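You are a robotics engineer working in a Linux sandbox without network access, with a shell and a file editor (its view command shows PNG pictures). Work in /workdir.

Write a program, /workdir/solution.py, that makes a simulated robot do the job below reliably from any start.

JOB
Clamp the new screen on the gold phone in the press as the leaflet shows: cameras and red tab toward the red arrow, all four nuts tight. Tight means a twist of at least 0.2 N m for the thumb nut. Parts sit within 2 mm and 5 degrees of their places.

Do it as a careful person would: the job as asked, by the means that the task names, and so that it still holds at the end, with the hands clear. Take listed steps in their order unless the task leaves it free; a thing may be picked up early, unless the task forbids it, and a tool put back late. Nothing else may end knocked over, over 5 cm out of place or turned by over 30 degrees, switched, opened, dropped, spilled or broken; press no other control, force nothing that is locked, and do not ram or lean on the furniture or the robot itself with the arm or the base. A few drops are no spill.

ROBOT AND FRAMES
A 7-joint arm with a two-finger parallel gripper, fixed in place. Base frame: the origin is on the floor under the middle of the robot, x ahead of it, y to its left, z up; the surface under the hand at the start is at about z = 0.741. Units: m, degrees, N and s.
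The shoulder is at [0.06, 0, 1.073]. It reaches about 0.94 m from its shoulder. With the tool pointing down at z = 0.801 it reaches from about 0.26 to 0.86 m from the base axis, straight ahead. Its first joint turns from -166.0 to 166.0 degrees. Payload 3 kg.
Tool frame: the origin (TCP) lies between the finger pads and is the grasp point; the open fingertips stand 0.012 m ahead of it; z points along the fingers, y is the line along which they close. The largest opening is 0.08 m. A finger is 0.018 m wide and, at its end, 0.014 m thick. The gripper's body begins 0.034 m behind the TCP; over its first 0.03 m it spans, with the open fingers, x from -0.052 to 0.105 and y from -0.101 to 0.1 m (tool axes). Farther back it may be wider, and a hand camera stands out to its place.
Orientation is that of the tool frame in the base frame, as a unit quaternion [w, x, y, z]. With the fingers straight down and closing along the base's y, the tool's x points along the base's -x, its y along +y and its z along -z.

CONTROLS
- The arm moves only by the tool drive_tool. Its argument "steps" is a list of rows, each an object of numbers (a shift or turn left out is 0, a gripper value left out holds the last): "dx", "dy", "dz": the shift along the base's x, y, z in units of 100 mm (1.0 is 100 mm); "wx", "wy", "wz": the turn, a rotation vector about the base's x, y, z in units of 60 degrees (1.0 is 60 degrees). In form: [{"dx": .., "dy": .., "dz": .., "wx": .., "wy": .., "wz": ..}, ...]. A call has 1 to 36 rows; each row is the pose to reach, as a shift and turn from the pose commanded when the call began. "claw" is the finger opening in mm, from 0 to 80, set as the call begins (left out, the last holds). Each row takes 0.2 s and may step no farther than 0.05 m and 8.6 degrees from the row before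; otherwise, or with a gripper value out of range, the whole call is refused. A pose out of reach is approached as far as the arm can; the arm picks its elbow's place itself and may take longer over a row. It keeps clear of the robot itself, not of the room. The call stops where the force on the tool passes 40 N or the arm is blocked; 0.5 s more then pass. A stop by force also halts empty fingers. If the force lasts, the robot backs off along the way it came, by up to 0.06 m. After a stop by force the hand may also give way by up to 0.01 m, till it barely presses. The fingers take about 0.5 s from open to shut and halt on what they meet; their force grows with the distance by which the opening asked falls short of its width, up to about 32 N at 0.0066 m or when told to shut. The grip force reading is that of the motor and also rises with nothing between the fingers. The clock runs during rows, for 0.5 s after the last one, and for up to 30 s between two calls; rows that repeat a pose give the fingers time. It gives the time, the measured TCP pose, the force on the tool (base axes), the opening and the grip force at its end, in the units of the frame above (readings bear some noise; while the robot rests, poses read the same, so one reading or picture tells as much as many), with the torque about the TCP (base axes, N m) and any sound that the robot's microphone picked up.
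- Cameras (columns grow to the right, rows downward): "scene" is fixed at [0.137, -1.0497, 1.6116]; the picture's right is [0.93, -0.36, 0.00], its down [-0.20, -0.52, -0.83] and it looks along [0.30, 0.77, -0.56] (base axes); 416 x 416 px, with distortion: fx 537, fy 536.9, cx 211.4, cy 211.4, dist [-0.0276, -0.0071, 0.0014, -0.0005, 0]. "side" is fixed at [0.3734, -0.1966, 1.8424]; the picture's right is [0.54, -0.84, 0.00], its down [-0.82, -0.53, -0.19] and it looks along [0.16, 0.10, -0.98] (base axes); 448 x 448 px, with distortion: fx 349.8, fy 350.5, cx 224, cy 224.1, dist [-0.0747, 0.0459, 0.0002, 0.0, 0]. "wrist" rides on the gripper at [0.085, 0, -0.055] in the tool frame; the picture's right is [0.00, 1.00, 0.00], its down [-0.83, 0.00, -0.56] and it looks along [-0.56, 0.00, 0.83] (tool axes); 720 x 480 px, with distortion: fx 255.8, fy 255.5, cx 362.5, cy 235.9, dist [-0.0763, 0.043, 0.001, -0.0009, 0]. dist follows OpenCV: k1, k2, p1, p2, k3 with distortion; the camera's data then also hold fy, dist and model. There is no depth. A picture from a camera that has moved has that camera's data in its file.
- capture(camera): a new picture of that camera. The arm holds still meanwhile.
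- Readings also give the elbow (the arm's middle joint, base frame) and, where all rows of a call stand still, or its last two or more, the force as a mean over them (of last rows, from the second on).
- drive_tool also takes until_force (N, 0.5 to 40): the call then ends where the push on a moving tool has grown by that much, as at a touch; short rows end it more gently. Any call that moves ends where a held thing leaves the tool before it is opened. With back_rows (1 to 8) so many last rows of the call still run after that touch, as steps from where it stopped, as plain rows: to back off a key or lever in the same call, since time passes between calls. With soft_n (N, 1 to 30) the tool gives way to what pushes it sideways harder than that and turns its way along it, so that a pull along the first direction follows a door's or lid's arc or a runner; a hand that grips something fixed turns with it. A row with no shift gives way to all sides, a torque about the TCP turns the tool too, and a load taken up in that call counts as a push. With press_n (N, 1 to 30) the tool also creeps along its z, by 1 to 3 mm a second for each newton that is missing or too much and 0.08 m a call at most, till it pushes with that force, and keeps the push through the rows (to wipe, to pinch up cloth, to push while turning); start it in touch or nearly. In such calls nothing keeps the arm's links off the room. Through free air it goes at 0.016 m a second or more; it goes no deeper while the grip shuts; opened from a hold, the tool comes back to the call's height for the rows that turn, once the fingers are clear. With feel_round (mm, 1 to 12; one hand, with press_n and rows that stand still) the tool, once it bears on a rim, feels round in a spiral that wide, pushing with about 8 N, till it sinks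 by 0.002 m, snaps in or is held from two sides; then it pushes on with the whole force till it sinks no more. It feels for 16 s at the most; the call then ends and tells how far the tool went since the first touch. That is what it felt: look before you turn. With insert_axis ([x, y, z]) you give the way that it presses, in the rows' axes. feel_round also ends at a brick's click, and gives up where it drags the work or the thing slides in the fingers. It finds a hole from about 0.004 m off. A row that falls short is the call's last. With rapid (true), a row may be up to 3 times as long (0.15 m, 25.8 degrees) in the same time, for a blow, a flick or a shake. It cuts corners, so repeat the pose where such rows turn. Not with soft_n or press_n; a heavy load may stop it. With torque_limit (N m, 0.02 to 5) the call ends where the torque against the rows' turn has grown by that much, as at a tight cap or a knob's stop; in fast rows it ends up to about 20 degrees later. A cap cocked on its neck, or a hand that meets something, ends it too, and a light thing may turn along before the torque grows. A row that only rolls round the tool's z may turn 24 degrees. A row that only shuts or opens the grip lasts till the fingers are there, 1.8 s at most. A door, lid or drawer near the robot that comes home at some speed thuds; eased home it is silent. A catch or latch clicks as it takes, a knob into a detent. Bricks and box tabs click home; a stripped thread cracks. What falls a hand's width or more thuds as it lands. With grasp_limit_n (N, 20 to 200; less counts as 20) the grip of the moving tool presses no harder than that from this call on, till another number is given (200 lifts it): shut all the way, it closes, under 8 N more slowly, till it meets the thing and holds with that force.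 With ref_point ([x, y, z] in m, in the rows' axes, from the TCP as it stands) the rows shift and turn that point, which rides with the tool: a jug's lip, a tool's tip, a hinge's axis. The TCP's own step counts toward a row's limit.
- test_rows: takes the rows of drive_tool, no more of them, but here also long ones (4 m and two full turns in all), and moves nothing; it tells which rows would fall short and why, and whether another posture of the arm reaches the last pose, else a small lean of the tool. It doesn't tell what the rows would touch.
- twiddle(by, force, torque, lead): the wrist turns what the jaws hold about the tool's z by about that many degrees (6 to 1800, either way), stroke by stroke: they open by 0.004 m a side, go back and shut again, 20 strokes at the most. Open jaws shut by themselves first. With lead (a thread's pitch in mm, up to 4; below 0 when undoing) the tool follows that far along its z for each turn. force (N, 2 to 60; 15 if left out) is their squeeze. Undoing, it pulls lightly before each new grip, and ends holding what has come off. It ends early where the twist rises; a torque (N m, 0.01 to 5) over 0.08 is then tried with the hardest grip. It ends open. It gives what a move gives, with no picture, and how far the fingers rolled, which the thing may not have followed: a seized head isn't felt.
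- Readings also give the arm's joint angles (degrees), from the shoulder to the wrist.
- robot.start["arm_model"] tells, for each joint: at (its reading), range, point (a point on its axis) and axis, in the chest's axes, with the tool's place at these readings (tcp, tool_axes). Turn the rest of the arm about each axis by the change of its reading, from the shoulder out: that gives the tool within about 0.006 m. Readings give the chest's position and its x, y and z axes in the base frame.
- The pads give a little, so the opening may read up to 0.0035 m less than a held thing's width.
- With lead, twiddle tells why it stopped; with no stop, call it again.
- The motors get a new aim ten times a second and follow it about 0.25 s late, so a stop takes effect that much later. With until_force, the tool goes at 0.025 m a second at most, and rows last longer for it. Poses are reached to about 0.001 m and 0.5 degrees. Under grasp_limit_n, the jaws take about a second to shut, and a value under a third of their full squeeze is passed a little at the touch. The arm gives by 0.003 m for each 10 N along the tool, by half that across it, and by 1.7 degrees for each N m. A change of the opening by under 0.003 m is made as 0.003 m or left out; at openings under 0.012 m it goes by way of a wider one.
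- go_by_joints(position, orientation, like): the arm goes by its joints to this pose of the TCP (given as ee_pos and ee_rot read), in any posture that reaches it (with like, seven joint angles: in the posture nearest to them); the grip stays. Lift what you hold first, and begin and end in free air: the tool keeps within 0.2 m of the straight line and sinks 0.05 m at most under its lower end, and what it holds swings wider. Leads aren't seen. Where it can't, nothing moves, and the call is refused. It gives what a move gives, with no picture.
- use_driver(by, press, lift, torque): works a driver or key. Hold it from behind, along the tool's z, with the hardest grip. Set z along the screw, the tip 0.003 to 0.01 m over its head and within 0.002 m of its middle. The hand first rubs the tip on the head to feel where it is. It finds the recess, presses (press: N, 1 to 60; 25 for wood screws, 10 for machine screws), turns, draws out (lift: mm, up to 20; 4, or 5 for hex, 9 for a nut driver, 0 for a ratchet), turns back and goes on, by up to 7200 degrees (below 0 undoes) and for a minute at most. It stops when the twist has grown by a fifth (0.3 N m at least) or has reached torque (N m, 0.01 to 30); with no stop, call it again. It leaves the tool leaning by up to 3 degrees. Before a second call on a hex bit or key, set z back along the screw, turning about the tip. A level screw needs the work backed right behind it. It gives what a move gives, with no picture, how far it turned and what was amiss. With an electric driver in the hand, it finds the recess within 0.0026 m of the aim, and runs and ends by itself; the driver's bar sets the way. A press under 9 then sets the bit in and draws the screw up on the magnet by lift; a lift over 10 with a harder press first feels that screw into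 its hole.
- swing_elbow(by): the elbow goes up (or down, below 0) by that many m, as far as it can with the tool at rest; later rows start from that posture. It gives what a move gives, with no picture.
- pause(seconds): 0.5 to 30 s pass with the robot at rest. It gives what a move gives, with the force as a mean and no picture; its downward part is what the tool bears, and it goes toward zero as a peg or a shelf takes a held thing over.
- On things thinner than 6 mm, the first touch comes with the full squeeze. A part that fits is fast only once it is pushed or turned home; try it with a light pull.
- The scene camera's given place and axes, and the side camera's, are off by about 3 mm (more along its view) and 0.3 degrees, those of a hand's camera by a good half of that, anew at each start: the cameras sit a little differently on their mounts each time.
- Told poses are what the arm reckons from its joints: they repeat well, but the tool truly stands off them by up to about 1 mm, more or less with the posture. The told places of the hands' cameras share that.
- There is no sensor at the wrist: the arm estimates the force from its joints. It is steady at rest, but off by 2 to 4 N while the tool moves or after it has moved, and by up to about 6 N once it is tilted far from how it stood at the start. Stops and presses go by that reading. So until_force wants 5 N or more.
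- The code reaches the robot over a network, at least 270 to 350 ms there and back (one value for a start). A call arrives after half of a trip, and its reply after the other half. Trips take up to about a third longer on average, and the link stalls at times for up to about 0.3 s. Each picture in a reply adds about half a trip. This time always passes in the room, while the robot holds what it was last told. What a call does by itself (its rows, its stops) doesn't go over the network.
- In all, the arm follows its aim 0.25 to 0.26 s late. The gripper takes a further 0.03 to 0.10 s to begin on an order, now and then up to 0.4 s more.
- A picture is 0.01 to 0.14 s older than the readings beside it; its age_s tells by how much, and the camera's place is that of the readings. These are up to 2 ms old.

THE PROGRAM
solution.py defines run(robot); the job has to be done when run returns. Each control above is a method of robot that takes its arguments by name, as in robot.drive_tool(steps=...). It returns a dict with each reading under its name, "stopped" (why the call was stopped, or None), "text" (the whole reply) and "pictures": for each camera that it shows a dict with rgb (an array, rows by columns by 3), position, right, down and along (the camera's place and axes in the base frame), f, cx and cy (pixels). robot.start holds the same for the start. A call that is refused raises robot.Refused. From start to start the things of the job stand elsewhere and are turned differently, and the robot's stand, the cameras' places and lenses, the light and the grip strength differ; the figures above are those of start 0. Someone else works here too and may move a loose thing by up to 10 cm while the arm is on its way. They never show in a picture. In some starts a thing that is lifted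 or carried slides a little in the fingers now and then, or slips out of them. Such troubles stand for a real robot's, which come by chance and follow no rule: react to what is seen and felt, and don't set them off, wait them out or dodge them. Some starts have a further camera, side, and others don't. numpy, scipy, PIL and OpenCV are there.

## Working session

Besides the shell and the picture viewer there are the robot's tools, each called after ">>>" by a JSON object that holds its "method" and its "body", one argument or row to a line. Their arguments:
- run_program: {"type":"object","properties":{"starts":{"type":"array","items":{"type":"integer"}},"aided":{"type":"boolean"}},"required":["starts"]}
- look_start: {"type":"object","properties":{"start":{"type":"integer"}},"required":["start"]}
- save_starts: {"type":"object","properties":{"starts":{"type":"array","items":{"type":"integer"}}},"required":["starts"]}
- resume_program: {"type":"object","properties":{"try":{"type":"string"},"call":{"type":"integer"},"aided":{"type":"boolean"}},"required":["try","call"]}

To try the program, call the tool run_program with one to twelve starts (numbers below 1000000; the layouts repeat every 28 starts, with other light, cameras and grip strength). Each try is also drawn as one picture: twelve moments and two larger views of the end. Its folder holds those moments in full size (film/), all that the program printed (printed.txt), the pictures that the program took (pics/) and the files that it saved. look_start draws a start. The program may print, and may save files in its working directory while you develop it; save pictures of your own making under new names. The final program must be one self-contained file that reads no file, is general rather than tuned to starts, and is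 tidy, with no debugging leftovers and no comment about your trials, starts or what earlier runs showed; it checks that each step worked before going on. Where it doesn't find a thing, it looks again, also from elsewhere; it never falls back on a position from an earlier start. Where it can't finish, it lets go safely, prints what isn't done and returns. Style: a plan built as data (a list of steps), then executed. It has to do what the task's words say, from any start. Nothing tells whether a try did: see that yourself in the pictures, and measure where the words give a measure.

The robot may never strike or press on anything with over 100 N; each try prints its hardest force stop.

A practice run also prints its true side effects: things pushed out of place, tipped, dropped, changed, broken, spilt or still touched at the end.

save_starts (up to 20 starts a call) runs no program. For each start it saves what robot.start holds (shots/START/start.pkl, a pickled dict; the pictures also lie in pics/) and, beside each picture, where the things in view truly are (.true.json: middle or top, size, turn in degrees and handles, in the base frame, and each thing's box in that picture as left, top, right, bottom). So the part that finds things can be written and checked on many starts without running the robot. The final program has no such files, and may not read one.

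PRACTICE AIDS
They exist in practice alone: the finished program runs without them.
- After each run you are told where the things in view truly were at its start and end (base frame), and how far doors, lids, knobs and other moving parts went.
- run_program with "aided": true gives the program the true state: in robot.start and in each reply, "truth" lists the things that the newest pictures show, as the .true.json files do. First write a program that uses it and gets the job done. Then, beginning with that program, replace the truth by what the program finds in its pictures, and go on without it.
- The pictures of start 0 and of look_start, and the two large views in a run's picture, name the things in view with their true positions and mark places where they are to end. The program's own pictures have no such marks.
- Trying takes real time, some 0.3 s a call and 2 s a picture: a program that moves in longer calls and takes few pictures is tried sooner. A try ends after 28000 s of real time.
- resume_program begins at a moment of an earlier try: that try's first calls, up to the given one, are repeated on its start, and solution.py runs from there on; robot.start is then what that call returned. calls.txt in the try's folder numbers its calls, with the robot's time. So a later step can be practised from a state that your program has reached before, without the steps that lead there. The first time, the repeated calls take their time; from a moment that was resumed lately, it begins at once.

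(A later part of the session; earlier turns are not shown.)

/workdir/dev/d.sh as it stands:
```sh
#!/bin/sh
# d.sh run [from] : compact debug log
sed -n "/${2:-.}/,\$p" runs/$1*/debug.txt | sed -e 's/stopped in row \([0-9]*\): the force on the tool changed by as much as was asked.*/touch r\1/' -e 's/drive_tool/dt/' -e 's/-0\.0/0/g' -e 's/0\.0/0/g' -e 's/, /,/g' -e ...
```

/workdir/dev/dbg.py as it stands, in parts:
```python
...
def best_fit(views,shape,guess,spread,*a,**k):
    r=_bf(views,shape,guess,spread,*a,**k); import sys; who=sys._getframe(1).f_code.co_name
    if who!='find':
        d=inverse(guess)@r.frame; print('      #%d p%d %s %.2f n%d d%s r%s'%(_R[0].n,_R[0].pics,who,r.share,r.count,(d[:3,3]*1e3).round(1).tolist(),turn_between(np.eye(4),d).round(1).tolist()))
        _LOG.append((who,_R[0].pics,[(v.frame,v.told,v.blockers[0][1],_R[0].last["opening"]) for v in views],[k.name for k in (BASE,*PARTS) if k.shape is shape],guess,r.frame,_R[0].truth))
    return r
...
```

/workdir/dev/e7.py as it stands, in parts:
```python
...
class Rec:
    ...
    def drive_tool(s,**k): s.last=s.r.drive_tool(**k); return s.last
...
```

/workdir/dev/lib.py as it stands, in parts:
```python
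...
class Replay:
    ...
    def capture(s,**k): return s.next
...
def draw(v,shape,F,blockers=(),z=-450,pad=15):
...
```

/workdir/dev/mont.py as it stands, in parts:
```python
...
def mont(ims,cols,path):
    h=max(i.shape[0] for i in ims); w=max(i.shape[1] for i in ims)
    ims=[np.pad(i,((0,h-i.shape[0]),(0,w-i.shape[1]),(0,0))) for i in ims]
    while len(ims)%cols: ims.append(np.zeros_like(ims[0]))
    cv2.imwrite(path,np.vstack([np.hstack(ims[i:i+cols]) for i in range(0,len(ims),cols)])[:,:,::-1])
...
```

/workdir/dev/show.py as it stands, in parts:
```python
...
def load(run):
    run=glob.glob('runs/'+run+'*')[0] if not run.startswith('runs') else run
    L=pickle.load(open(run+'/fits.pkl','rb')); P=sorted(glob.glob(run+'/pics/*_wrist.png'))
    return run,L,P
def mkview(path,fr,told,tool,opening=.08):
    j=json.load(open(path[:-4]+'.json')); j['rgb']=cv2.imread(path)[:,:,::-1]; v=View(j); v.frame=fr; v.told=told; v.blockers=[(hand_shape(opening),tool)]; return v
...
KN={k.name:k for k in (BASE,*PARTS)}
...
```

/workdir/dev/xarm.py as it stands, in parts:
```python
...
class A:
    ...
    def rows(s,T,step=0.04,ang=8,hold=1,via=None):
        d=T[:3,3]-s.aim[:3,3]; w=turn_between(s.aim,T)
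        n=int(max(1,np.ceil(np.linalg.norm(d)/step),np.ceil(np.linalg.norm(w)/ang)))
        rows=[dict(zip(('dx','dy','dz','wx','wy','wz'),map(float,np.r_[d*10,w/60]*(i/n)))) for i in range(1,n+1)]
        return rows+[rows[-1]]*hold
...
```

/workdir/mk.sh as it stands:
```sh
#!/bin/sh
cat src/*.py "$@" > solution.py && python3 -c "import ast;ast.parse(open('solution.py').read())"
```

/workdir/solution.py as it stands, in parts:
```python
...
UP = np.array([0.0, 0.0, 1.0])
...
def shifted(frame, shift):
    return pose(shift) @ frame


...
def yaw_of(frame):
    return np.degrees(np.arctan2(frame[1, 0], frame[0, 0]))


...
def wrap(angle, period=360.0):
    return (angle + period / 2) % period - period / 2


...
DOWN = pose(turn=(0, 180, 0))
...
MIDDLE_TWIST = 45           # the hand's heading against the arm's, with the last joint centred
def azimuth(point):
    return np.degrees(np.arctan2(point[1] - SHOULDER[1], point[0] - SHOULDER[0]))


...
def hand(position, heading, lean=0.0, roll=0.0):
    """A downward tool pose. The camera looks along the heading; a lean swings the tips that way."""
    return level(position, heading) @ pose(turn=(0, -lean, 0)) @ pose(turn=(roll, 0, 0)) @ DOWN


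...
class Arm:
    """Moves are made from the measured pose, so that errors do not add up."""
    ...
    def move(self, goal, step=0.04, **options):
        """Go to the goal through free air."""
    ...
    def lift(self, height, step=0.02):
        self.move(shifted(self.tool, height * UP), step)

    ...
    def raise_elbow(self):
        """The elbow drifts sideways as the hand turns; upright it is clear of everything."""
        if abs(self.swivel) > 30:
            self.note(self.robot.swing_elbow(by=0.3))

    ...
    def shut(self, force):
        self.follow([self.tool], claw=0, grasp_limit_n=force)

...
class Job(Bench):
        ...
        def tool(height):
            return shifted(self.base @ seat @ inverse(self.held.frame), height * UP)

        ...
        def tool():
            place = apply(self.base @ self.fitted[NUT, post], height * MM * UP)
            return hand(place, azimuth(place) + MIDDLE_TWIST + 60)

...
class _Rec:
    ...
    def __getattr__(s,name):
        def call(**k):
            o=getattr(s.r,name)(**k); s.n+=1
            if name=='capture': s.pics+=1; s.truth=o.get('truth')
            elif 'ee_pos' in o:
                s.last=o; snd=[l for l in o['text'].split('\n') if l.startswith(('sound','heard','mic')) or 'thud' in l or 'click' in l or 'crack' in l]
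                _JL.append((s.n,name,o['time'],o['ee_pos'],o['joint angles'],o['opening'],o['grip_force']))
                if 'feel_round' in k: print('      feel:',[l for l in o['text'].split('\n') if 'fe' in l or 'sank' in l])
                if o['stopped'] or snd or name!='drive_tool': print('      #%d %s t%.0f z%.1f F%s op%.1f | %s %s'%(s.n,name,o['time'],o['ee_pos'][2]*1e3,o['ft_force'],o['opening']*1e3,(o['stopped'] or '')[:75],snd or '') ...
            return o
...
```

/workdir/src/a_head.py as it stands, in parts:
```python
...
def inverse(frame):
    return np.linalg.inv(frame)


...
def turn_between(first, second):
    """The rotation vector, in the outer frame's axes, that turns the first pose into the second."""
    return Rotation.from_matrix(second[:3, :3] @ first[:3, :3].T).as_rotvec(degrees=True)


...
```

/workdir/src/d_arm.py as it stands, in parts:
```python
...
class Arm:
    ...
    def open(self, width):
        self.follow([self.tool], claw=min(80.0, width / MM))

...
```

>>> {"method": "run_program", "body": {
  "starts": [3,5],
  "aided": true
}}

```text
start 3: the program ran to its end; ended at 6819 s after 2323 calls; force stops 0; side effects: none; picture: runs/019_start3/film.png
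truly, at the start (base frame, m): press base middle [0.673, 0.065, 0.78], turned -90.0 degrees; phone mould middle [0.717, 0.28, 0.755], turned -92.0 degrees; opened gold phone middle [0.48, 0.291, 0.76], turned -115.0 degrees; new screen middle [0.595, 0.274, 0.757], turned -90.0 degrees; pressure pad middle [0.587, -0.195, 0.747], turned -67.0 degrees; pressure plate middle [0.716, -0.171, 0.755], turned -89.0 degrees; rubber buffer middle [0.766, 0.069, 0.75], turned 55.0 degrees; rubber buffer middle [0.569, 0.037, 0.75], turned 1.0 degrees; rubber buffer middle [0.454, -0.08, 0.748], turned -113.0 degrees; rubber buffer middle [0.486, 0.17, 0.75], turned 66.0 degrees; thumb nut middle [0.418, -0.203, 0.747], turned -42.0 degrees; thumb nut middle [0.504, 0.004, 0.749], turned -173.0 degrees; thumb nut middle [0.567, 0.135, 0.749], turned 162.0 degrees; thumb nut middle [0.597, -0.07, 0.749], turned -168.0 degrees; phone rest middle [0.48, 0.291, 0.749], turned -115.0 degrees; screen rest middle [0.595, 0.274, 0.749], turned -90.0 degrees
truly, at the end (base frame, m): press base middle [0.668, 0.064, 0.78], turned -91.0 degrees; phone mould middle [0.668, 0.064, 0.77], turned -91.0 degrees; opened gold phone middle [0.668, 0.064, 0.77], turned -91.0 degrees; new screen middle [0.668, 0.064, 0.776], turned -91.0 degrees; pressure pad middle [0.668, 0.065, 0.782], turned -91.0 degrees; pressure plate middle [0.668, 0.064, 0.8], turned -91.0 degrees; rubber buffer middle [0.714, 0.119, 0.803], turned 133.0 degrees; rubber buffer middle [0.623, 0.009, 0.803], turned 27.0 degrees; rubber buffer middle [0.712, 0.007, 0.803], turned -115.0 degrees; rubber buffer middle [0.624, 0.121, 0.803], turned 55.0 degrees; thumb nut middle [0.624, 0.12, 0.819], turned 95.0 degrees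; thumb nut middle [0.714, 0.119, 0.819], turned -124.0 degrees; thumb nut middle [0.622, 0.008, 0.819], turned 142.0 degrees; thumb nut middle [0.712, 0.007, 0.819], turned -152.0 degrees; leaflet middle [0.892, 0.065, 0.873], turned -90.0 degrees; screen rest middle [0.595, 0.274, 0.749], turned -90.0 degrees
Trouble with the step 'clear the room round the press': the hand cannot get at the buffer.
Trouble with the step 'set the mould on the two pins': the mould is not where it was.
Trouble with the step 'screw a nut onto post 1': the nut does not go onto its seat.
Trouble with the step 'tighten the four nuts crosswise': the nuts do not become tight.
Trouble with the step 'tighten the four nuts crosswise': the nuts do not become tight.
Trouble with the step 'tighten the four nuts crosswise': the nuts do not become tight.
Trouble with the step 'tighten the four nuts crosswise': the nuts do not become tight.
Trouble with the step 'tighten the four nuts crosswise': the nuts do not become tight.
Not done: tighten the four nuts crosswise; take the hand away. | last: == #1964 t5681 cpu91 tighten the four nuts crosswise

start 5: the program ran to its end; ended at 669 s after 418 calls; force stops 0; side effects: none; picture: runs/019_start5/film.png
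truly, at the start (base frame, m): press base middle [0.669, 0.111, 0.78], turned 180.0 degrees; phone mould middle [0.728, 0.326, 0.755], turned -71.0 degrees; opened gold phone middle [0.518, 0.221, 0.76], turned -87.0 degrees; new screen middle [0.62, 0.311, 0.757], turned -89.0 degrees; pressure pad middle [0.497, -0.152, 0.747], turned -108.0 degrees; pressure plate middle [0.701, -0.158, 0.755], turned -94.0 degrees; rubber buffer middle [0.536, 0.072, 0.75], turned -149.0 degrees; rubber buffer middle [0.703, -0.053, 0.75], turned -169.0 degrees; rubber buffer middle [0.609, -0.086, 0.75], turned -14.0 degrees; rubber buffer middle [0.476, 0.011, 0.75], turned -121.0 degrees; thumb nut middle [0.569, -0.003, 0.749], turned 59.0 degrees; thumb nut middle [0.451, 0.115, 0.747], turned 149.0 degrees; thumb nut middle [0.694, 0.0, 0.749], turned -154.0 degrees; thumb nut middle [0.738, -0.31, 0.749], turned 68.0 degrees; green phone middle [0.56, -0.535, 0.81], turned -90.0 degrees; red phone middle [0.612, -0.535, 0.81], turned -90.0 degrees
truly, at the end (base frame, m): press base middle [0.669, 0.111, 0.78], turned 180.0 degrees; phone mould middle [0.669, 0.111, 0.77], turned 180.0 degrees; opened gold phone middle [0.669, 0.111, 0.771], turned 180.0 degrees; new screen middle [0.669, 0.111, 0.776], turned 180.0 degrees; pressure pad middle [0.669, 0.11, 0.783], turned 179.0 degrees; pressure plate middle [0.669, 0.11, 0.801], turned 180.0 degrees; rubber buffer middle [0.536, 0.072, 0.75], turned -149.0 degrees; rubber buffer middle [0.703, -0.053, 0.75], turned -169.0 degrees; rubber buffer middle [0.612, 0.066, 0.804], turned -12.0 degrees; rubber buffer middle [0.537, -0.029, 0.751], turned 4.0 degrees; thumb nut middle [0.569, -0.003, 0.749], turned 59.0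 degrees; thumb nut middle [0.451, 0.115, 0.747], turned 149.0 degrees; thumb nut middle [0.694, 0.0, 0.749], turned -154.0 degrees; thumb nut middle [0.738, -0.31, 0.749], turned 68.0 degrees; phone rest middle [0.518, 0.221, 0.749], turned -87.0 degrees; leaflet middle [0.9, 0.037, 0.873], turned -90.0 degrees
Trouble with the step 'put a buffer on post 1': the arm was stopped (stopped in row 5: the held thing left the tool; the commanded pose is now the measured one)
Trouble with the step 'put a buffer on post 1': the buffer is not where it was.
Trouble with the step 'put a buffer on post 1': the buffer is not where it was.
Trouble with the step 'put a buffer on post 1': the buffer is not where it was.
Trouble with the step 'put a buffer on post 2': the buffer is not where it was.
Trouble with the step 'put a buffer on post 2': the buffer is not where it was.
Trouble with the step 'put a buffer on post 2': the buffer is not where it was.
Trouble with the step 'put a buffer on post 2': the buffer is not where it was.
Trouble with the step 'put a buffer on post 2': the buffer is not where it was.
Not done: put a buffer on post 2; put a buffer on post 3; put a buffer on post 4; screw a nut onto post 1; screw a nut onto post 2; screw a nut onto post 3; scr | last: == #412 t657 cpu69 put a buffer on post 2
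```

```bash
cd /workdir; dev/d.sh 019_start3 'clear the room' | head -40 | cut -c1-130;  dev/d.sh 019_start3 'nut onto post 1' | grep -v 'm_base\|m_held\|^seen\|^took\|inspect' | head -75 | cut -c1-190
```

```text
== #28 t43 cpu12 clear the room round the press
#34 p16 inspect 0.95 n177 d[0,0.7,0.6] r[-0.4,1.4,0]
seen [765.7,68.6,742.1] y140.2 t0 [(0.742,0)]
Trouble with the step 'clear the room round the press': the hand cannot get at the buffer.
#40 p18 m_base 0.99 n539 d[0.3,0.1,0] r[0,0,0]
base [673.0,64.5,741.5] y-89.9 t0 short -27.5
== #52 t87 cpu25 clear the room round the press
#53 swing_elbow t101 z1001.6 F[1.5,-1.2,-0.8] op79.8 |   0 None [30.4,7.1]
#59 p26 inspect 0.99 n186 d[-0.2,0.5,0.3] r[-0.1,1.5,0]
seen [765.8,68.7,741.8] y148.0 t0 [(0.742,0)]
took buffer cost 3.4 grip [0,0,16.6] tilt 8 twist -52 r 0.709 op 15.9
#68 p27 m_held 0.55 n23 d[0.2,0,0] r[0,0,0]
#70 dt t130 z758.9 F[-0.5,-0.6,2.8] op16.1 | touch r9
laid [518.9,81.2,741.5] y40.4 t0
== #72 t133 cpu28 bring the press within reach
== #72 t133 cpu28 set the mould on the two pins
#74 swing_elbow t137 z850.2 F[0.4,-0.7,-0.1] op32.0 |   0 None [36.6,-25.3]
#78 swing_elbow t143 z820.4 F[1.0,-0.5,1.3] op58.0 |   0 None [15.3,-60.8]
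#81 p29 inspect 0.12 n87 d[-3.5,-0.8,-1.4] r[-17.3,9.4,-0.4]
Trouble with the step 'set the mould on the two pins': the mould is not where it was.
#87 p31 m_base 0.99 n541 d[-0.1,0.2,0] r[0,0,0]
base [673.3,64.6,741.5] y-89.9 t0 short -27.2
== #99 t175 cpu39 set the mould on the two pins
#106 p39 inspect 0.87 n636 d[0,-1.1,0.2] r[-0.3,-0.3,-0.2]
seen [728.8,334.9,741.7] y89.6 t0 [(0.742,0)]
took mould cost 0.8 grip [0,0,13.5] tilt 0 twist 18 r 0.748 op 43.5
#114 p40 m_held 0.63 n148 d[-0.8,0.3,0.3] r[-0.2,0,0]
#114 p40 m_base 0.83 n121 d[0,-0.2,0] r[0,0,0]
#116 p41 m_held 0.67 n158 d[0.1,-0.1,0] r[0.1,0,-0.1]
#116 p41 m_base 0.89 n95 d[-0.1,-0.2,0] r[0,0,0.1]
#118 dt t216 z769.8 F[0.4,-1.6,0] op43.5 | touch r13
#119 p42 m_held 0.59 n140 d[0.4,0,0] r[-0.2,0.1,0]
offset 0.3 over 0.5 turn 0.2
#122 p43 check_seated 0.86 n318 d[0.2,-0.3,0.9] r[-0.1,-0.1,0.1]
offset 0.4 over 0.9 turn 0.1
== #122 t220 cpu42 lay the phone in the mould,cameras toward the arrow
#128 p45 inspect 0.90 n530 d[0.3,0,-0.2] r[-0.6,0.4,0.1]
seen [480.2,291.7,755.3] y-114.6 t0 [(0.756,0)]
took phone cost 1.2 grip [0,0,10] tilt 0 twist -15 r 0.511 op 57.3
#136 p46 m_held 0.93 n247 d[-0.2,-0.2,0.5] r[0,0.3,-0.2]
== #298 t502 cpu53 screw a nut onto post 1
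#316 dt t531 z834.5 F[0.2,0.6,0.6] op25.1 | touch r6
offset 0.3 over 2.0 turn 0.2
#322 dt t538 z836.0 F[-0.1,-0.1,2.3] op25.1 | touch r5
offset 0.6 over 3.4 turn 0.3
#328 dt t546 z835.9 F[0.8,0.3,0.6] op25.1 | touch r5
offset 0.1 over 3.3 turn 0.1
#334 dt t553 z835.9 F[-0.4,-1.0,1.7] op25.1 | touch r5
offset 0.8 over 3.3 turn 0.2
Trouble with the step 'screw a nut onto post 1': the nut does not go onto its seat.
#341 dt t566 z759.0 F[0.2,-1.0,2.5] op25.1 | touch r10
laid [595.1,-71.3,743.2] y37.5 t0
base [672.1,64.0,741.4] y-90.5 t0 short -27.8
#352 swing_elbow t583 z1000.7 F[0.9,-0.2,0.5] op80 |   0 None [23.0,-10.4]
== #362 t596 cpu56 screw a nut onto post 1
#380 dt t626 z832.4 F[0.8,-0.1,1.5] op25.1 | touch r5
offset 0.2 over 0.1 turn 0.4
#383 twiddle t695 z829.5 F[0,-0.1,0.5] op39.3 |   1673 960 [-22.8,112.2]
#384 twiddle t745 z828.5 F[0.4,0.1,0.5] op39.3 |   713 713.0 [-22.4,106.9]
#386 p111 m_nut 1.00 n86 d[-0.1,-0.2,0.4] r[0,0,0]
offset 0.2 over 0.4 turn 0
nut 0 70.7 [('pressure ',0.788,0),('thumb nut',0.812,0)]
== #386 t747 cpu58 screw a nut onto post 2
#405 dt t781 z833.0 F[-0.9,0.9,2.5] op26.0 | touch r5
offset 0.6 over 0.2 turn 0.2
#408 twiddle t850 z831.3 F[1.0,0.4,0.5] op41.4 |   1669 970 [-28.3,119.9]
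#409 twiddle t902 z829.7 F[0.3,0.1,0.9] op39.3 |   699 700 [-23.5,102.9]
#411 p116 m_nut 1.00 n92 d[0.2,0.2,0.1] r[0,0,0]
offset 0.3 over 0.1 turn 0
nut 1 70.4 [('pressure ',0.788,0),('thumb nut',0.812,0),('thumb nut',0.812,0)]
== #411 t903 cpu61 screw a nut onto post 3
#430 dt t936 z833.4 F[0.2,0.3,1.1] op25.1 | touch r5
offset 0.4 over 0.8 turn 0.1
#433 twiddle t1004 z831.6 F[0,-1.6,1.1] op39.3 |   1668 960 [-25.0,112.0]
#434 twiddle t1055 z830.3 F[0.7,-0.2,0.8] op39.3 |   708 708.0 [-19.9,103.2]
#436 p121 m_nut 1.00 n84 d[0.2,0,0.2] r[0,0,0]
offset 0.3 over 0.2 turn 0
nut 2 70.5 [('pressure ',0.788,0),('thumb nut',0.812,0),('thumb nut',0.812,0),('thumb nut',0.812,0)]
== #436 t1056 cpu63 screw a nut onto post 4
#457 dt t1090 z833.3 F[-1.3,-0.4,3.1] op25.3 | touch r5
offset 0.6 over 0.7 turn 0.2
#460 twiddle t1160 z831.0 F[-0.6,-1.2,0.6] op39.3 |   1673 970 [-26.1,119.4]
#461 twiddle t1210 z828.6 F[1.2,-0.5,0.8] op39.3 |   703 703.0 [-22.7,104.8]
#463 p126 m_nut 1.00 n85 d[0.1,-0.2,0.2] r[0,0,0]
offset 0.2 over 0.2 turn 0
nut 3 70.5 [('pressure ',0.788,0),('thumb nut',0.812,0),('thumb nut',0.812,0),('thumb nut',0.812,0),('thumb nut',0.812,0)]
== #463 t1212 cpu64 tighten the four nuts crosswise
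#468 p127 m_nut 0.96 n81 d[0.3,0.1,-0.1] r[0,0,0]
offset 0.3 over -0.1 turn 0
nut 0 70.5 [('pressure ',0.788,0),('thumb nut',0.812,0),('thumb nut',0.812,0),('thumb nut',0.812,0),('thumb nut',0.812,0)]
#471 twiddle t1236 z827.5 F[1.4,-1.4,1.9] op40.3 |   200 200 [-19.9,82.9]
#477 p128 m_nut 1.00 n86 d[-0.1,-0.5,-0.3] r[0,0,0]
offset 0.5 over -0.3 turn 0
nut 1 70.2 [('pressure ',0.788,0),('thumb nut',0.812,0),('thumb nut',0.812,0),('thumb nut',0.812,0),('thumb nut',0.812,0)]
#480 twiddle t1270 z826.5 F[0,-0.4,0.5] op40.5 |   200 200 [-20.2,92.3]
#486 p129 m_nut 1.00 n84 d[-0.2,-0.2,-0.3] r[0,0,0]
offset 0.3 over -0.3 turn 0
nut 2 70.2 [('pressure ',0.787,0),('thumb nut',0.811,0),('thumb nut',0.812,0),('thumb nut',0.812,0),('thumb nut',0.812,0)]
#489 twiddle t1295 z826.4 F[0.8,-0.3,0.9] op39.3 |   200 200 [-18.2,84.6]
#495 p130 m_nut 0.99 n83 d[0.5,0.1,0.3] r[0,0,0]
offset 0.5 over 0.3 turn 0
nut 3 70.8 [('pressure ',0.787,0),('thumb nut',0.811,0),('thumb nut',0.812,0),('thumb nut',0.812,0),('thumb nut',0.812,0)]
#498 twiddle t1319 z827.9 F[1.3,-0.1,0.7] op40.7 |   200 200 [-20.8,83.4]
#504 p131 m_nut 0.98 n82 d[0.3,0.1,-0.6] r[0,0,0]
offset 0.3 over -0.6 turn 0
nut 0 70 [('pressure ',0.787,0),('thumb nut',0.811,0),('thumb nut',0.812,0),('thumb nut',0.812,0),('thumb nut',0.812,0)]
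#507 twiddle t1346 z826.3 F[0.7,0.4,-0.2] op41.4 |   200 200 [-19.7,84.0]
#513 p132 m_nut 1.00 n86 d[0.1,-0.4,-0.3] r[0,0,0]
offset 0.5 over -0.3 turn 0
nut 1 69.8 [('pressure ',0.787,0),('thumb nut',0.811,0),('thumb nut',0.812,0),('thumb nut',0.812,0),('thumb nut',0.811,0)]
#516 twiddle t1374 z826.9 F[1.6,0.1,0.9] op40.7 |   200 200 [-15.7,85.7]
#522 p133 m_nut 1.00 n84 d[0.1,-0.1,-0.2] r[0,0,0]
offset 0.1 over -0.2 turn 0
nut 2 70 [('pressure ',0.787,0),('thumb nut',0.811,0),('thumb nut',0.812,0),('thumb nut',0.812,0),('thumb nut',0.811,0)]
#525 twiddle t1406 z826.5 F[0.5,-1.3,1.5] op41.4 | the twist at the wrist rose to the torque asked for  200 83.0 [0,-5.9]
```

```bash
cd /workdir && for r in runs/01[2-9]*; do echo $r $(stat -c %y $r/solution.py | cut -c12-19) $(stat -c %y $r/film.png | cut -c12-19) $(tail -1 $r/calls.txt); done; ls -la --time-style=full-iso runs/019_start3/pics | awk '{print $7,$9}' | grep png | sed -n '1p;10p;40p;100p;130p;200p;300p' ; dev/d.sh 019_start3 'tighten the' | grep 'twiddle' | awk '{print $4,$(NF-2),$(NF-1), ($0~/rose/?"T":"-")}' | head -64 | tr '\n' ';'; echo; dev/d.sh 019_start3 'tighten the' | grep '^nut' | sed -n '12p;20p;40p;150p'; grep -c crack runs/019_start3/debug.txt
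```

```text
runs/012_start19 03:56:02 00:00:00 119 191.2 s capture
runs/013_start19 04:00:14 00:00:00 43 79.5 s capture
runs/014_start19 04:02:12 00:00:00 67 112.9 s drive_tool
runs/015_start19 04:04:36 00:00:00 292 670.6 s drive_tool
runs/016_start47 04:17:30 00:00:00 379 600.9 s drive_tool
runs/017_start47 04:27:57 00:00:00 445 859.2 s drive_tool
runs/018_start47 04:44:38 00:00:00 336 516.4 s drive_tool
runs/019_start3 04:52:11 00:00:00 2323 6818.7 s drive_tool
runs/019_start5 04:52:12 00:00:00 418 668.7 s drive_tool
00:00:00.000000000 000_scene.png
00:00:00.000000000 017_wrist.png
00:00:00.000000000 106_wrist.png
00:00:00.000000000 1455_wrist.png
00:00:00.000000000 1658_wrist.png
00:00:00.000000000 2104_wrist.png
00:00:00.000000000 505_wrist.png
z827.5 200 200 -;z826.5 200 200 -;z826.4 200 200 -;z827.9 200 200 -;z826.3 200 200 -;z826.9 200 200 -;z826.5 200 83.0 T;z826.8 200 200 -;z826.3 200 200 -;z826.6 200 99.0 T;z826.5 200 200 -;z827.1 200 200 -;z826.2 200 43.0 T;z826.8 200 200 -;z826.2 200 200 -;z826.5 200 200 -;z825.4 200 200 -;z827.0 200 200 -;z826.7 200 200 -;z827.0 200 200 -;z826.1 200 200 -;z826.8 200 200 -;z827.2 200 200 -;z826.5 200 200 -;z826.5 200 200 -;z826.5 200 200 -;z826.0 200 200 -;z825.7 200 200 -;z826.4 200 200 -;z827.3 200 200 -;z826.3 200 200 -;z827.3 200 200 -;z826.3 200 200 -;z827.1 200 200 -;z826.3 200 200 -;z827.0 200 200 -;z827.0 200 200 -;z826.4 200 200 -;z826.6 200 200 -;z826.8 200 200 -;z826.3 200 200 -;z826.7 200 200 -;z826.0 200 200 -;z826.6 200 200 -;z826.0 200 200 -;z826.5 200 200 -;z826.1 200 200 -;z826.2 200 200 -;z826.1 200 200 -;z826.4 200 200 -;z826.7 200 200 -;z826.5 200 200 -;z825.6 200 200 -;z826.2 200 200 -;z826.5 200 200 -;z826.6 200 200 -;z825.9 200 200 -;z825.9 200 200 -;z826.4 200 200 -;z826.3 200 200 -;z826.4 200 200 -;z826.3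 200 200 -;z826.5 200 200 -;z826.8 200 200 -;
nut 3 69.8 [('pressure ',0.787,0),('thumb nut',0.811,0),('thumb nut',0.811,0),('thumb nut',0.811,0),('thumb nut',0.811,0)]
nut 3 69.8 [('pressure ',0.787,0),('thumb nut',0.811,0),('thumb nut',0.811,0),('thumb nut',0.811,0),('thumb nut',0.811,0)]
nut 3 70 [('pressure ',0.787,0),('thumb nut',0.811,0),('thumb nut',0.811,0),('thumb nut',0.811,0),('thumb nut',0.811,0)]
nut 1 69.7 [('pressure ',0.787,0),('thumb nut',0.811,0),('thumb nut',0.811,0),('thumb nut',0.811,0),('thumb nut',0.811,0)]
0
```

```bash
cd /workdir && python3 - <<'EOF'
import pickle,numpy as np
L=pickle.load(open('runs/019_start3/fits.pkl','rb'))
P=[(.712,.007),(.624,.12),(.714,.119),(.622,.008)]
k=0
for e in L:
    if e[0]=='measure_nut':
        k+=1
        if k>4 and (k<28 or k%24==0):
            T=[t for t in e[6] if t['name']=='thumb nut']; T=[min(T,key=lambda t:np.hypot(*np.subtract(t['centre'][:2],p))) for p in P]
            print(k-5,[(t['yaw'],t['foot_top_z'][0]) for t in T],[(t['centre'],t['yaw']) for t in e[6] if t['name']=='press base'])
print(L[-1][6][0].keys())
EOF
cat runs/019_start3/printed.txt | tail -3 | cut -c1-200
```

```text
0 [(-155.0, 0.812), (5.0, 0.812), (-140.0, 0.812), (98.0, 0.812)] [([0.672, 0.064, 0.78], -91.0)]
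1 [(14.0, 0.812), (5.0, 0.812), (-140.0, 0.812), (98.0, 0.812)] [([0.672, 0.064, 0.78], -91.0)]
2 [(14.0, 0.812), (130.0, 0.811), (-139.0, 0.812), (98.0, 0.812)] [([0.672, 0.064, 0.78], -90.0)]
3 [(14.0, 0.812), (130.0, 0.811), (21.0, 0.812), (98.0, 0.812)] [([0.672, 0.064, 0.78], -90.0)]
4 [(14.0, 0.812), (130.0, 0.811), (21.0, 0.812), (-101.0, 0.812)] [([0.672, 0.064, 0.78], -90.0)]
5 [(-39.0, 0.811), (130.0, 0.811), (21.0, 0.812), (-101.0, 0.812)] [([0.672, 0.064, 0.78], -90.0)]
6 [(-39.0, 0.811), (127.0, 0.811), (21.0, 0.812), (-101.0, 0.812)] [([0.672, 0.064, 0.78], -90.0)]
7 [(-39.0, 0.811), (127.0, 0.811), (-87.0, 0.811), (-101.0, 0.812)] [([0.672, 0.064, 0.78], -90.0)]
8 [(-39.0, 0.811), (127.0, 0.811), (-87.0, 0.811), (-149.0, 0.811)] [([0.672, 0.064, 0.78], -91.0)]
9 [(-111.0, 0.811), (127.0, 0.811), (-87.0, 0.811), (-149.0, 0.811)] [([0.672, 0.064, 0.78], -91.0)]
10 [(-111.0, 0.811), (116.0, 0.811), (-87.0, 0.811), (-149.0, 0.811)] [([0.672, 0.064, 0.78], -90.0)]
11 [(-111.0, 0.811), (116.0, 0.811), (-106.0, 0.811), (-149.0, 0.811)] [([0.671, 0.064, 0.78], -90.0)]
12 [(-111.0, 0.811), (116.0, 0.811), (-106.0, 0.811), (-175.0, 0.811)] [([0.671, 0.064, 0.78], -90.0)]
13 [(-121.0, 0.811), (116.0, 0.811), (-106.0, 0.811), (-175.0, 0.811)] [([0.671, 0.064, 0.78], -90.0)]
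14 [(-121.0, 0.811), (99.0, 0.811), (-106.0, 0.811), (-175.0, 0.811)] [([0.671, 0.064, 0.78], -90.0)]
15 [(-121.0, 0.811), (99.0, 0.811), (-108.0, 0.811), (-175.0, 0.811)] [([0.671, 0.064, 0.78], -90.0)]
16 [(-121.0, 0.811), (99.0, 0.811), (-108.0, 0.811), (170.0, 0.811)] [([0.671, 0.064, 0.78], -90.0)]
17 [(-122.0, 0.811), (99.0, 0.811), (-108.0, 0.811), (170.0, 0.811)] [([0.671, 0.064, 0.78], -90.0)]
18 [(-122.0, 0.811), (95.0, 0.811), (-108.0, 0.811), (170.0, 0.811)] [([0.671, 0.064, 0.78], -90.0)]
19 [(-122.0, 0.811), (95.0, 0.811), (-108.0, 0.811), (170.0, 0.811)] [([0.671, 0.064, 0.78], -90.0)]
20 [(-122.0, 0.811), (95.0, 0.811), (-108.0, 0.811), (167.0, 0.811)] [([0.671, 0.064, 0.78], -90.0)]
21 [(-122.0, 0.811), (95.0, 0.811), (-108.0, 0.811), (167.0, 0.811)] [([0.671, 0.064, 0.78], -90.0)]
22 [(-122.0, 0.811), (95.0, 0.811), (-108.0, 0.811), (167.0, 0.811)] [([0.671, 0.064, 0.78], -90.0)]
43 [(-126.0, 0.811), (95.0, 0.811), (-111.0, 0.811), (162.0, 0.811)] [([0.671, 0.064, 0.78], -91.0)]
67 [(-130.0, 0.811), (95.0, 0.811), (-114.0, 0.811), (158.0, 0.811)] [([0.671, 0.064, 0.78], -91.0)]
91 [(-133.0, 0.811), (95.0, 0.811), (-117.0, 0.811), (156.0, 0.811)] [([0.67, 0.064, 0.78], -91.0)]
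115 [(-138.0, 0.811), (95.0, 0.811), (-119.0, 0.811), (154.0, 0.811)] [([0.67, 0.064, 0.78], -91.0)]
139 [(-142.0, 0.811), (95.0, 0.811), (-120.0, 0.811), (150.0, 0.811)] [([0.669, 0.064, 0.78], -91.0)]
163 [(-146.0, 0.811), (95.0, 0.811), (-122.0, 0.811), (148.0, 0.811)] [([0.668, 0.064, 0.78], -91.0)]
187 [(-150.0, 0.811), (95.0, 0.811), (-124.0, 0.811), (144.0, 0.811)] [([0.668, 0.064, 0.78], -91.0)]
dict_keys(['name', 'centre', 'size', 'yaw', 'tilt', 'foot_top_z'])
Trouble with the step 'tighten the four nuts crosswise': the nuts do not become tight.
Trouble with the step 'tighten the four nuts crosswise': the nuts do not become tight.
Not done: tighten the four nuts crosswise; take the hand away. | last: == #1964 t5681 cpu91 tighten the four nuts crosswise
```

```bash
cd /workdir && python3 - <<'EOF'
import pickle
J=pickle.load(open('runs/019_start3/joints.pkl','rb'))
for j in J:
    if j[0] in (462,470,479,488,497): print(j)
EOF
cat > dev/x2.py <<'EOF'
def run(robot):
    a=Arm.__new__(Arm); a.robot=robot; last=[None]; n0=a.note
    def note(r): n0(r); last[0]=r
    a.note=note; a.note(robot.pause(seconds=0.5)); f=open('debug.txt','w')
    P=[(.7163,.0075),(.6281,.1207),(.7177,.1197),(.6268,.0084)]
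    def yaws(p):
        T=[t for t in robot.capture(camera='scene')['truth'] if t['name']=='thumb nut']
        T=[t for t in T if np.hypot(*np.subtract(t['centre'][:2],p))<.02]
        return T[0]['yaw'] if T else None
    def roll(ang,step,hold=0,**k):
        n=int(np.ceil(abs(ang)/step)); rows=[dict(wz=ang/60*i/n) for i in range(1,n+1)]
        a.note(robot.drive_tool(steps=rows+rows[-1:]*hold,**k))
    def mz(): return '%.2f'%last[0]['moment'][2]
    for rnd,(lim,step) in enumerate([(None,10),(None,10),(0.3,5),(0.4,10),(0.5,10)]):
        for i,p in enumerate(P):
            if rnd==0: P[i]=p=POS[i]
            pl=np.r_[p,.8272]; tool=hand(pl,azimuth(pl)+MIDDLE_TWIST+70)
            a.raise_elbow(); a.move(shifted(tool,.026*UP),claw=41); a.move(tool,.008); out=['r%d p%d y%s open %s'%(rnd,i,yaws(p),mz())]
            a.shut(200); out.append('shut '+mz()+' g%.0f |'%last[0]['grip_force']); y0=yaw_of(a.tool@DOWN)
            if lim is None:
                for k in range(5):
                    roll(-30,step); out.append(mz()+'(%.1f)'%wrap(yaw_of(a.tool@DOWN)-y0+30*(k+1)))
            else:
                roll(-120,step,torque_limit=lim); out.append('lim %.1f rolled %.0f %s %s'%(lim,wrap(y0-yaw_of(a.tool@DOWN)),mz(),bool(a.stopped)))
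            y1=yaw_of(a.tool@DOWN); a.open(.041); out.append('| open %s (%.1f) y%s j3 %.0f t%.0f'%(mz(),wrap(yaw_of(a.tool@DOWN)-y1),yaws(p),a.swivel,last[0]['time']))
            print(' '.join(out),[l for l in last[0]['text'].split('\n') if 'heard' in l] or '',file=f,flush=True); a.lift(.026)
EOF
python3 - <<'EOF'
import pickle
J=pickle.load(open('/workdir/runs/019_start3/joints.pkl','rb'))
open('/workdir/dev/x2.py','a').write('POS=%s\n'%[j[3][:2] for j in J if j[0] in (470,479,488,497)])
EOF
./mk.sh dev/x2.py; tail -1 solution.py
```

```text
(462, 'drive_tool', 1211.8, [0.6262, 0.0081, 0.8539], [25.8, 24.3, -24.5, 124.2, 18.1, 33.8, 106.3], 0.0393, 0.1)
(470, 'drive_tool', 1226.6, [0.7165, 0.0071, 0.8281], [-13.2, 38.7, 15.1, 101.6, -14.3, 42.2, -96.6], 0.0393, 0.1)
(479, 'drive_tool', 1251.5, [0.6265, 0.1202, 0.8268], [-6.5, 28.8, 18.0, 120.3, -15.3, 33.2, -94.7], 0.0403, 0.1)
(488, 'drive_tool', 1285.7, [0.7174, 0.1199, 0.8267], [-4.0, 40.4, 15.9, 99.1, -15.2, 42.3, -96.0], 0.0405, 0.1)
(497, 'drive_tool', 1309.9, [0.6267, 0.0082, 0.8282], [-12.5, 26.2, 12.7, 123.5, -11.2, 31.0, -97.1], 0.0393, 0.0)
POS=[[0.7165, 0.0071], [0.6265, 0.1202], [0.7174, 0.1199], [0.6267, 0.0082]]
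```

>>> {"method": "resume_program", "body": {
  "try": "019_start3",
  "call": 462,
  "aided": true
}}

```text
start 3: the program ran to its end; ended at 1513 s after 197 calls; force stops 0; side effects: none; picture: runs/020_start3/film.png
truly, at the start (base frame, m): press base middle [0.673, 0.065, 0.78], turned -90.0 degrees; phone mould middle [0.717, 0.28, 0.755], turned -92.0 degrees; opened gold phone middle [0.48, 0.291, 0.76], turned -115.0 degrees; new screen middle [0.595, 0.274, 0.757], turned -90.0 degrees; pressure pad middle [0.587, -0.195, 0.747], turned -67.0 degrees; pressure plate middle [0.716, -0.171, 0.755], turned -89.0 degrees; rubber buffer middle [0.766, 0.069, 0.75], turned 55.0 degrees; rubber buffer middle [0.569, 0.037, 0.75], turned 1.0 degrees; rubber buffer middle [0.454, -0.08, 0.748], turned -113.0 degrees; rubber buffer middle [0.486, 0.17, 0.75], turned 66.0 degrees; thumb nut middle [0.418, -0.203, 0.747], turned -42.0 degrees; thumb nut middle [0.504, 0.004, 0.749], turned -173.0 degrees; thumb nut middle [0.567, 0.135, 0.749], turned 162.0 degrees; thumb nut middle [0.597, -0.07, 0.749], turned -168.0 degrees; phone rest middle [0.48, 0.291, 0.749], turned -115.0 degrees; screen rest middle [0.595, 0.274, 0.749], turned -90.0 degrees
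truly, at the end (base frame, m): press base middle [0.671, 0.064, 0.78], turned -90.0 degrees; phone mould middle [0.671, 0.064, 0.77], turned -91.0 degrees; opened gold phone middle [0.672, 0.064, 0.77], turned -91.0 degrees; new screen middle [0.671, 0.064, 0.776], turned -91.0 degrees; pressure pad middle [0.672, 0.065, 0.782], turned -90.0 degrees; pressure plate middle [0.672, 0.064, 0.8], turned -90.0 degrees; rubber buffer middle [0.717, 0.12, 0.803], turned 135.0 degrees; rubber buffer middle [0.626, 0.009, 0.803], turned 29.0 degrees; rubber buffer middle [0.716, 0.008, 0.803], turned -113.0 degrees; rubber buffer middle [0.627, 0.12, 0.803], turned 56.0 degrees; thumb nut middle [0.627, 0.12, 0.819], turned 76.0 degrees; thumb nut middle [0.717, 0.12, 0.819], turned -137.0 degrees; thumb nut middle [0.626, 0.008, 0.819], turned 139.0 degrees; thumb nut middle [0.716, 0.008, 0.819], turned -126.0 degrees; leaflet middle [0.892, 0.065, 0.873], turned -90.0 degrees; screen rest middle [0.595, 0.274, 0.749], turned -90.0 degrees
```

```bash
cd /workdir; cat runs/020*/debug.txt
```

```text
r0 p0 y-155.0 open -0.04 shut -0.03 g44 | 0.12(-0.2) -0.03(-0.5) -0.02(-0.3) 0.00(-0.3) 0.07(-0.3) | open 0.07 (-0.1) y55.0 j3 -10 t1234 
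r0 p1 y5.0 open 0.08 shut 0.10 g44 | -0.01(0.0) 0.05(0.1) 0.18(0.1) -0.05(0.5) 0.02(0.3) | open -0.05 (0.0) y-144.0 j3 -7 t1256 
r0 p2 y-139.0 open 0.08 shut 0.02 g44 | 0.04(0.4) 0.07(0.0) 0.01(0.2) 0.04(0.3) -0.03(0.3) | open -0.09 (-0.0) y71.0 j3 -11 t1275 
r0 p3 y98.0 open 0.00 shut 0.00 g44 | -0.03(-0.0) -0.02(-0.1) 0.03(0.1) -0.04(-0.4) 0.21(0.0) | open 0.16 (-0.1) y-52.0 j3 -17 t1294 
r1 p0 y55.0 open 0.05 shut 0.04 g44 | 0.25(0.3) 0.17(0.6) 0.25(0.7) 0.29(0.9) 0.23(0.6) | open 0.04 (-0.6) y-69.0 j3 -18 t1313 
r1 p1 y-144.0 open 0.10 shut 0.05 g44 | 0.20(0.5) 0.23(0.5) 0.44(0.8) 0.45(1.0) 0.52(1.2) | open -0.04 (-1.1) y89.0 j3 -17 t1334 
r1 p2 y72.0 open 0.00 shut -0.03 g44 | -0.07(0.3) -0.06(0.4) 0.06(0.3) 0.04(0.5) 0.20(0.7) | open -0.03 (-0.2) y-77.0 j3 -20 t1354 
r1 p3 y-52.0 open -0.03 shut -0.07 g44 | 0.04(-0.0) -0.06(0.1) 0.27(0.2) 0.08(0.4) 0.10(0.5) | open -0.07 (-0.2) y172.0 j3 -25 t1372 
r2 p0 y-69.0 open 0.01 shut -0.17 g43 | lim 0.3 rolled 21 -0.33 True | open -0.04 (0.6) y-85.0 j3 -3 t1387 
r2 p1 y89.0 open 0.09 shut 0.12 g44 | lim 0.3 rolled 5 -0.30 True | open -0.09 (0.1) y86.0 j3 5 t1397 
r2 p2 y-77.0 open 0.04 shut 0.07 g44 | lim 0.3 rolled 1 -0.14 True | open -0.10 (0.2) y-82.0 j3 5 t1407 
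r2 p3 y172.0 open 0.01 shut -0.05 g44 | lim 0.3 rolled 16 -0.26 True | open 0.00 (0.6) y172.0 j3 1 t1418 
r3 p0 y-85.0 open -0.08 shut -0.06 g44 | lim 0.4 rolled 6 -0.16 True | open -0.08 (0.0) y-84.0 j3 4 t1428 
r3 p1 y86.0 open 0.09 shut -0.03 g44 | lim 0.4 rolled 17 0.03 True | open -0.08 (0.0) y76.0 j3 7 t1438 
r3 p2 y-82.0 open 0.09 shut 0.07 g44 | lim 0.4 rolled 49 -0.17 True | open -0.03 (0.4) y-104.0 j3 1 t1449 
r3 p3 y172.0 open -0.01 shut -0.10 g44 | lim 0.4 rolled 18 -0.06 True | open 0.11 (0.6) y170.0 j3 4 t1459 
r4 p0 y-84.0 open 0.04 shut 0.13 g44 | lim 0.5 rolled 62 -0.22 True | open -0.02 (0.8) y-126.0 j3 -4 t1471 
r4 p1 y76.0 open -0.05 shut -0.06 g44 | lim 0.5 rolled 18 0.15 True | open -0.03 (-0.5) y76.0 j3 9 t1482 
r4 p2 y-104.0 open 0.22 shut 0.13 g44 | lim 0.5 rolled 119 0.24 False | open -0.01 (-0.6) y-137.0 j3 -12 t1495 
r4 p3 y170.0 open -0.03 shut 0.02 g44 | lim 0.5 rolled 120 0.17 False | open -0.05 (-0.1) y139.0 j3 -16 t1511 
```

```bash
cd /workdir && dev/d.sh 019_start3 'nut onto post 1' | head -12 | cut -c1-120; cat > dev/t14.py <<'EOF'
import sys; sys.argv=['x']; __name__='x'; exec(open('dev/show.py').read())
ims=[]
for r in ('019_start3','019_start5','017','018'):
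  run,L,P=load(r); P=sorted(P,key=lambda p:int(p.split('/')[-1].split('_')[0])); prev=None
  for who,n,vs,names,guess,res,truth in L:
    if who=='inspect': prev=None
    if who=='measure_held' and names[0] in('nut','buffer') and prev is None:
        prev=1; K=KN[names[0]]
        v=mkview(P[n],*vs[0]); f=best_fit([v],K.shape,guess,[3,.2,3,.1,4,.01],(),1.01); T=inverse(vs[0][2])
        print(r[:3],n,names[0],'guess',((T@guess)[[0,2],3]*1e3).round(1),'tight',((T@res)[[0,2],3]*1e3).round(1),'free %.2f'%f.share,((T@f.frame)[[0,2],3]*1e3).round(1),'tilt %.1f'%turn_between(np.eye(4),inverse(guess)@f.frame)[1])
        if r=='019_start3' and names[0]=='nut': ims.append(draw(v,K.shape,res,z=-450,pad=25))
mont(ims,3,'view/a.png')
EOF
sed -i "s/P=sorted(glob.glob(run+'\/pics\/\*_wrist.png'))/P=sorted(glob.glob(run+'\/pics\/*_wrist.png'),key=lambda p:int(p.split('\/')[-1].split('_')[0]))/" dev/show.py; python3 dev/t14.py
```

```text
== #298 t502 cpu53 screw a nut onto post 1
#303 p89 inspect 0.93 n149 d[-0.8,1.9,1.7] r[1.2,1.1,0]
seen [595.4,-71.4,743.2] y97.4 t0 [(0.742,0)]
took nut cost 0.8 grip [0,0,15.5] tilt 0 twist -0 r 0.540 op 25.8
#312 p90 m_held 0.83 n38 d[-0.6,0.1,0] r[0,0.4,0]
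#312 p90 m_base 0.82 n27 d[-0.1,0,0] r[0,0,0]
#314 p91 m_held 0.83 n38 d[0,0.1,0] r[0,0,0]
#314 p91 m_base 0.97 n32 d[-0.2,-0.5,0] r[0,0,0]
#316 dt t531 z834.5 F[0.2,0.6,0.6] op25.1 | touch r6
offset 0.3 over 2.0 turn 0.2
#318 p92 m_held 0.75 n36 d[-3.1,0,0] r[0,0.6,0]
#318 p92 m_base 0.85 n28 d[0.3,-0.7,0] r[0,0,-0.3]
019 27 buffer guess [ 2.7 17.2] tight [ 2.5 17.2] free 0.71 [ 3.6 16.3] tilt 1.7
019 70 buffer guess [-0.9 15.5] tight [-1.  15.5] free 0.89 [-1.7 16.2] tilt 0.9
019 75 buffer guess [ 0.2 15.5] tight [ 0.  15.5] free 0.80 [ 0.4 15.5] tilt 1.6
019 80 buffer guess [-0.  15.8] tight [-0.1 15.9] free 0.82 [-0.4 16.2] tilt 1.2
019 85 buffer guess [ 0.4 15.6] tight [ 0.3 15.6] free 0.95 [-0.1 15.9] tilt 0.0
019 90 nut guess [-0.2 15.6] tight [ 0.4 15.6] free 0.91 [-1.7 16.9] tilt -0.2
019 109 nut guess [ 0.6 15.3] tight [ 0.1 15.3] free 0.93 [-0.  15.4] tilt -0.4
019 114 nut guess [-0.4 15.8] tight [-0.2 15.8] free 1.00 [-0.3 15.8] tilt -0.1
019 119 nut guess [-0.1 15.6] tight [-0.3 15.6] free 1.00 [-1.7 16.4] tilt -0.4
019 124 nut guess [ 0.7 15.7] tight [ 0.6 15.7] free 0.98 [-0.1 16.1] tilt -0.2
019 102 buffer guess [ 0.  15.3] tight [-0.7 15.2] free 0.93 [-0.5 15.1] tilt -0.6
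017 17 buffer guess [-0.4 16.1] tight [-0.5 16.1] free 0.95 [-0.9 16.4] tilt 0.4
017 50 buffer guess [-0.  15.7] tight [-0.5 15.7] free 0.88 [-0.8 15.9] tilt 0.3
017 59 buffer guess [-0.6 16.2] tight [-0.9 16.2] free 0.87 [-0.8 16.3] tilt 1.1
017 64 buffer guess [ 0.5 15.4] tight [ 0.5 15.4] free 0.97 [ 0.4 15.5] tilt 0.2
017 69 buffer guess [-0.2 15.5] tight [-0.7 15.5] free 1.00 [-0.6 15.4] tilt -0.3
017 74 nut guess [ 1. 15.] tight [ 0.6 15. ] free 1.00 [ 0.4 15.1] tilt -0.5
017 99 nut guess [-0.8 17. ] tight [-1. 17.] free 0.49 [ 0.1 14.4] tilt -5.1
017 111 nut guess [-0.  16.3] tight [-2.5 16.3] free 0.42 [ 1.6 15.9] tilt -3.9
017 123 nut guess [-0.2 16.6] tight [-0.4 16.6] free 0.49 [ 0.6 14.2] tilt -5.3
018 17 nut guess [ 0.1 15.5] tight [-0.3 15.5] free 0.91 [-0.8 15.8] tilt -0.5
018 21 nut guess [-0.5 16.1] tight [-0.5 16.1] free 1.00 [-0.9 16.3] tilt -0.6
018 25 nut guess [ 0.5 15.1] tight [ 0.  15.1] free 1.00 [ 0.6 14.8] tilt -0.5
018 29 nut guess [-0.1 16. ] tight [-0.3 16. ] free 1.00 [-0.2 15.9] tilt -0.5
018 33 nut guess [ 0.1 15.5] tight [-0.1 15.5] free 0.93 [-0.2 15.6] tilt -0.6
018 37 nut guess [ 0.4 15.5] tight [ 0.3 15.5] free 1.00 [ 0.5 15.4] tilt 0.0
018 41 nut guess [-0.1 15.3] tight [-0.3 15.3] free 1.00 [-0.6 15.5] tilt -0.4
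018 45 nut guess [ 0.5 15.8] tight [-0.4 15.8] free 1.00 [-0.4 15.8] tilt -0.6
018 49 nut guess [-0.8 15.8] tight [-1.1 15.8] free 0.93 [-1.2 15.9] tilt -0.8
018 60 nut guess [ 0.5 15.5] tight [ 0.4 15.5] free 0.89 [-0.4 16. ] tilt -0.6
018 64 nut guess [ 0.  15.5] tight [-0.5 15.5] free 1.00 [-0.1 15.3] tilt -0.5
018 68 nut guess [-0.5 15.2] tight [-1.1 15.2] free 1.00 [-0.5 14.8] tilt -0.6
018 72 nut guess [-0.3 15.1] tight [-0.7 15.1] free 0.98 [ 0.2 14.6] tilt -0.7
018 76 nut guess [-0.2 13.5] tight [-0.9 13.5] free 1.00 [-0.3 13.2] tilt -0.5
018 80 nut guess [-0.  14.1] tight [-0.1 14.1] free 1.00 [ 0.2 13.8] tilt -0.8
018 84 nut guess [ 0.7 13.3] tight [ 0.1 13.3] free 1.00 [ 0.7 12.9] tilt -0.8
018 88 nut guess [ 0.1 13.9] tight [-0.1 13.9] free 0.98 [ 0.7 13.4] tilt -0.5
```

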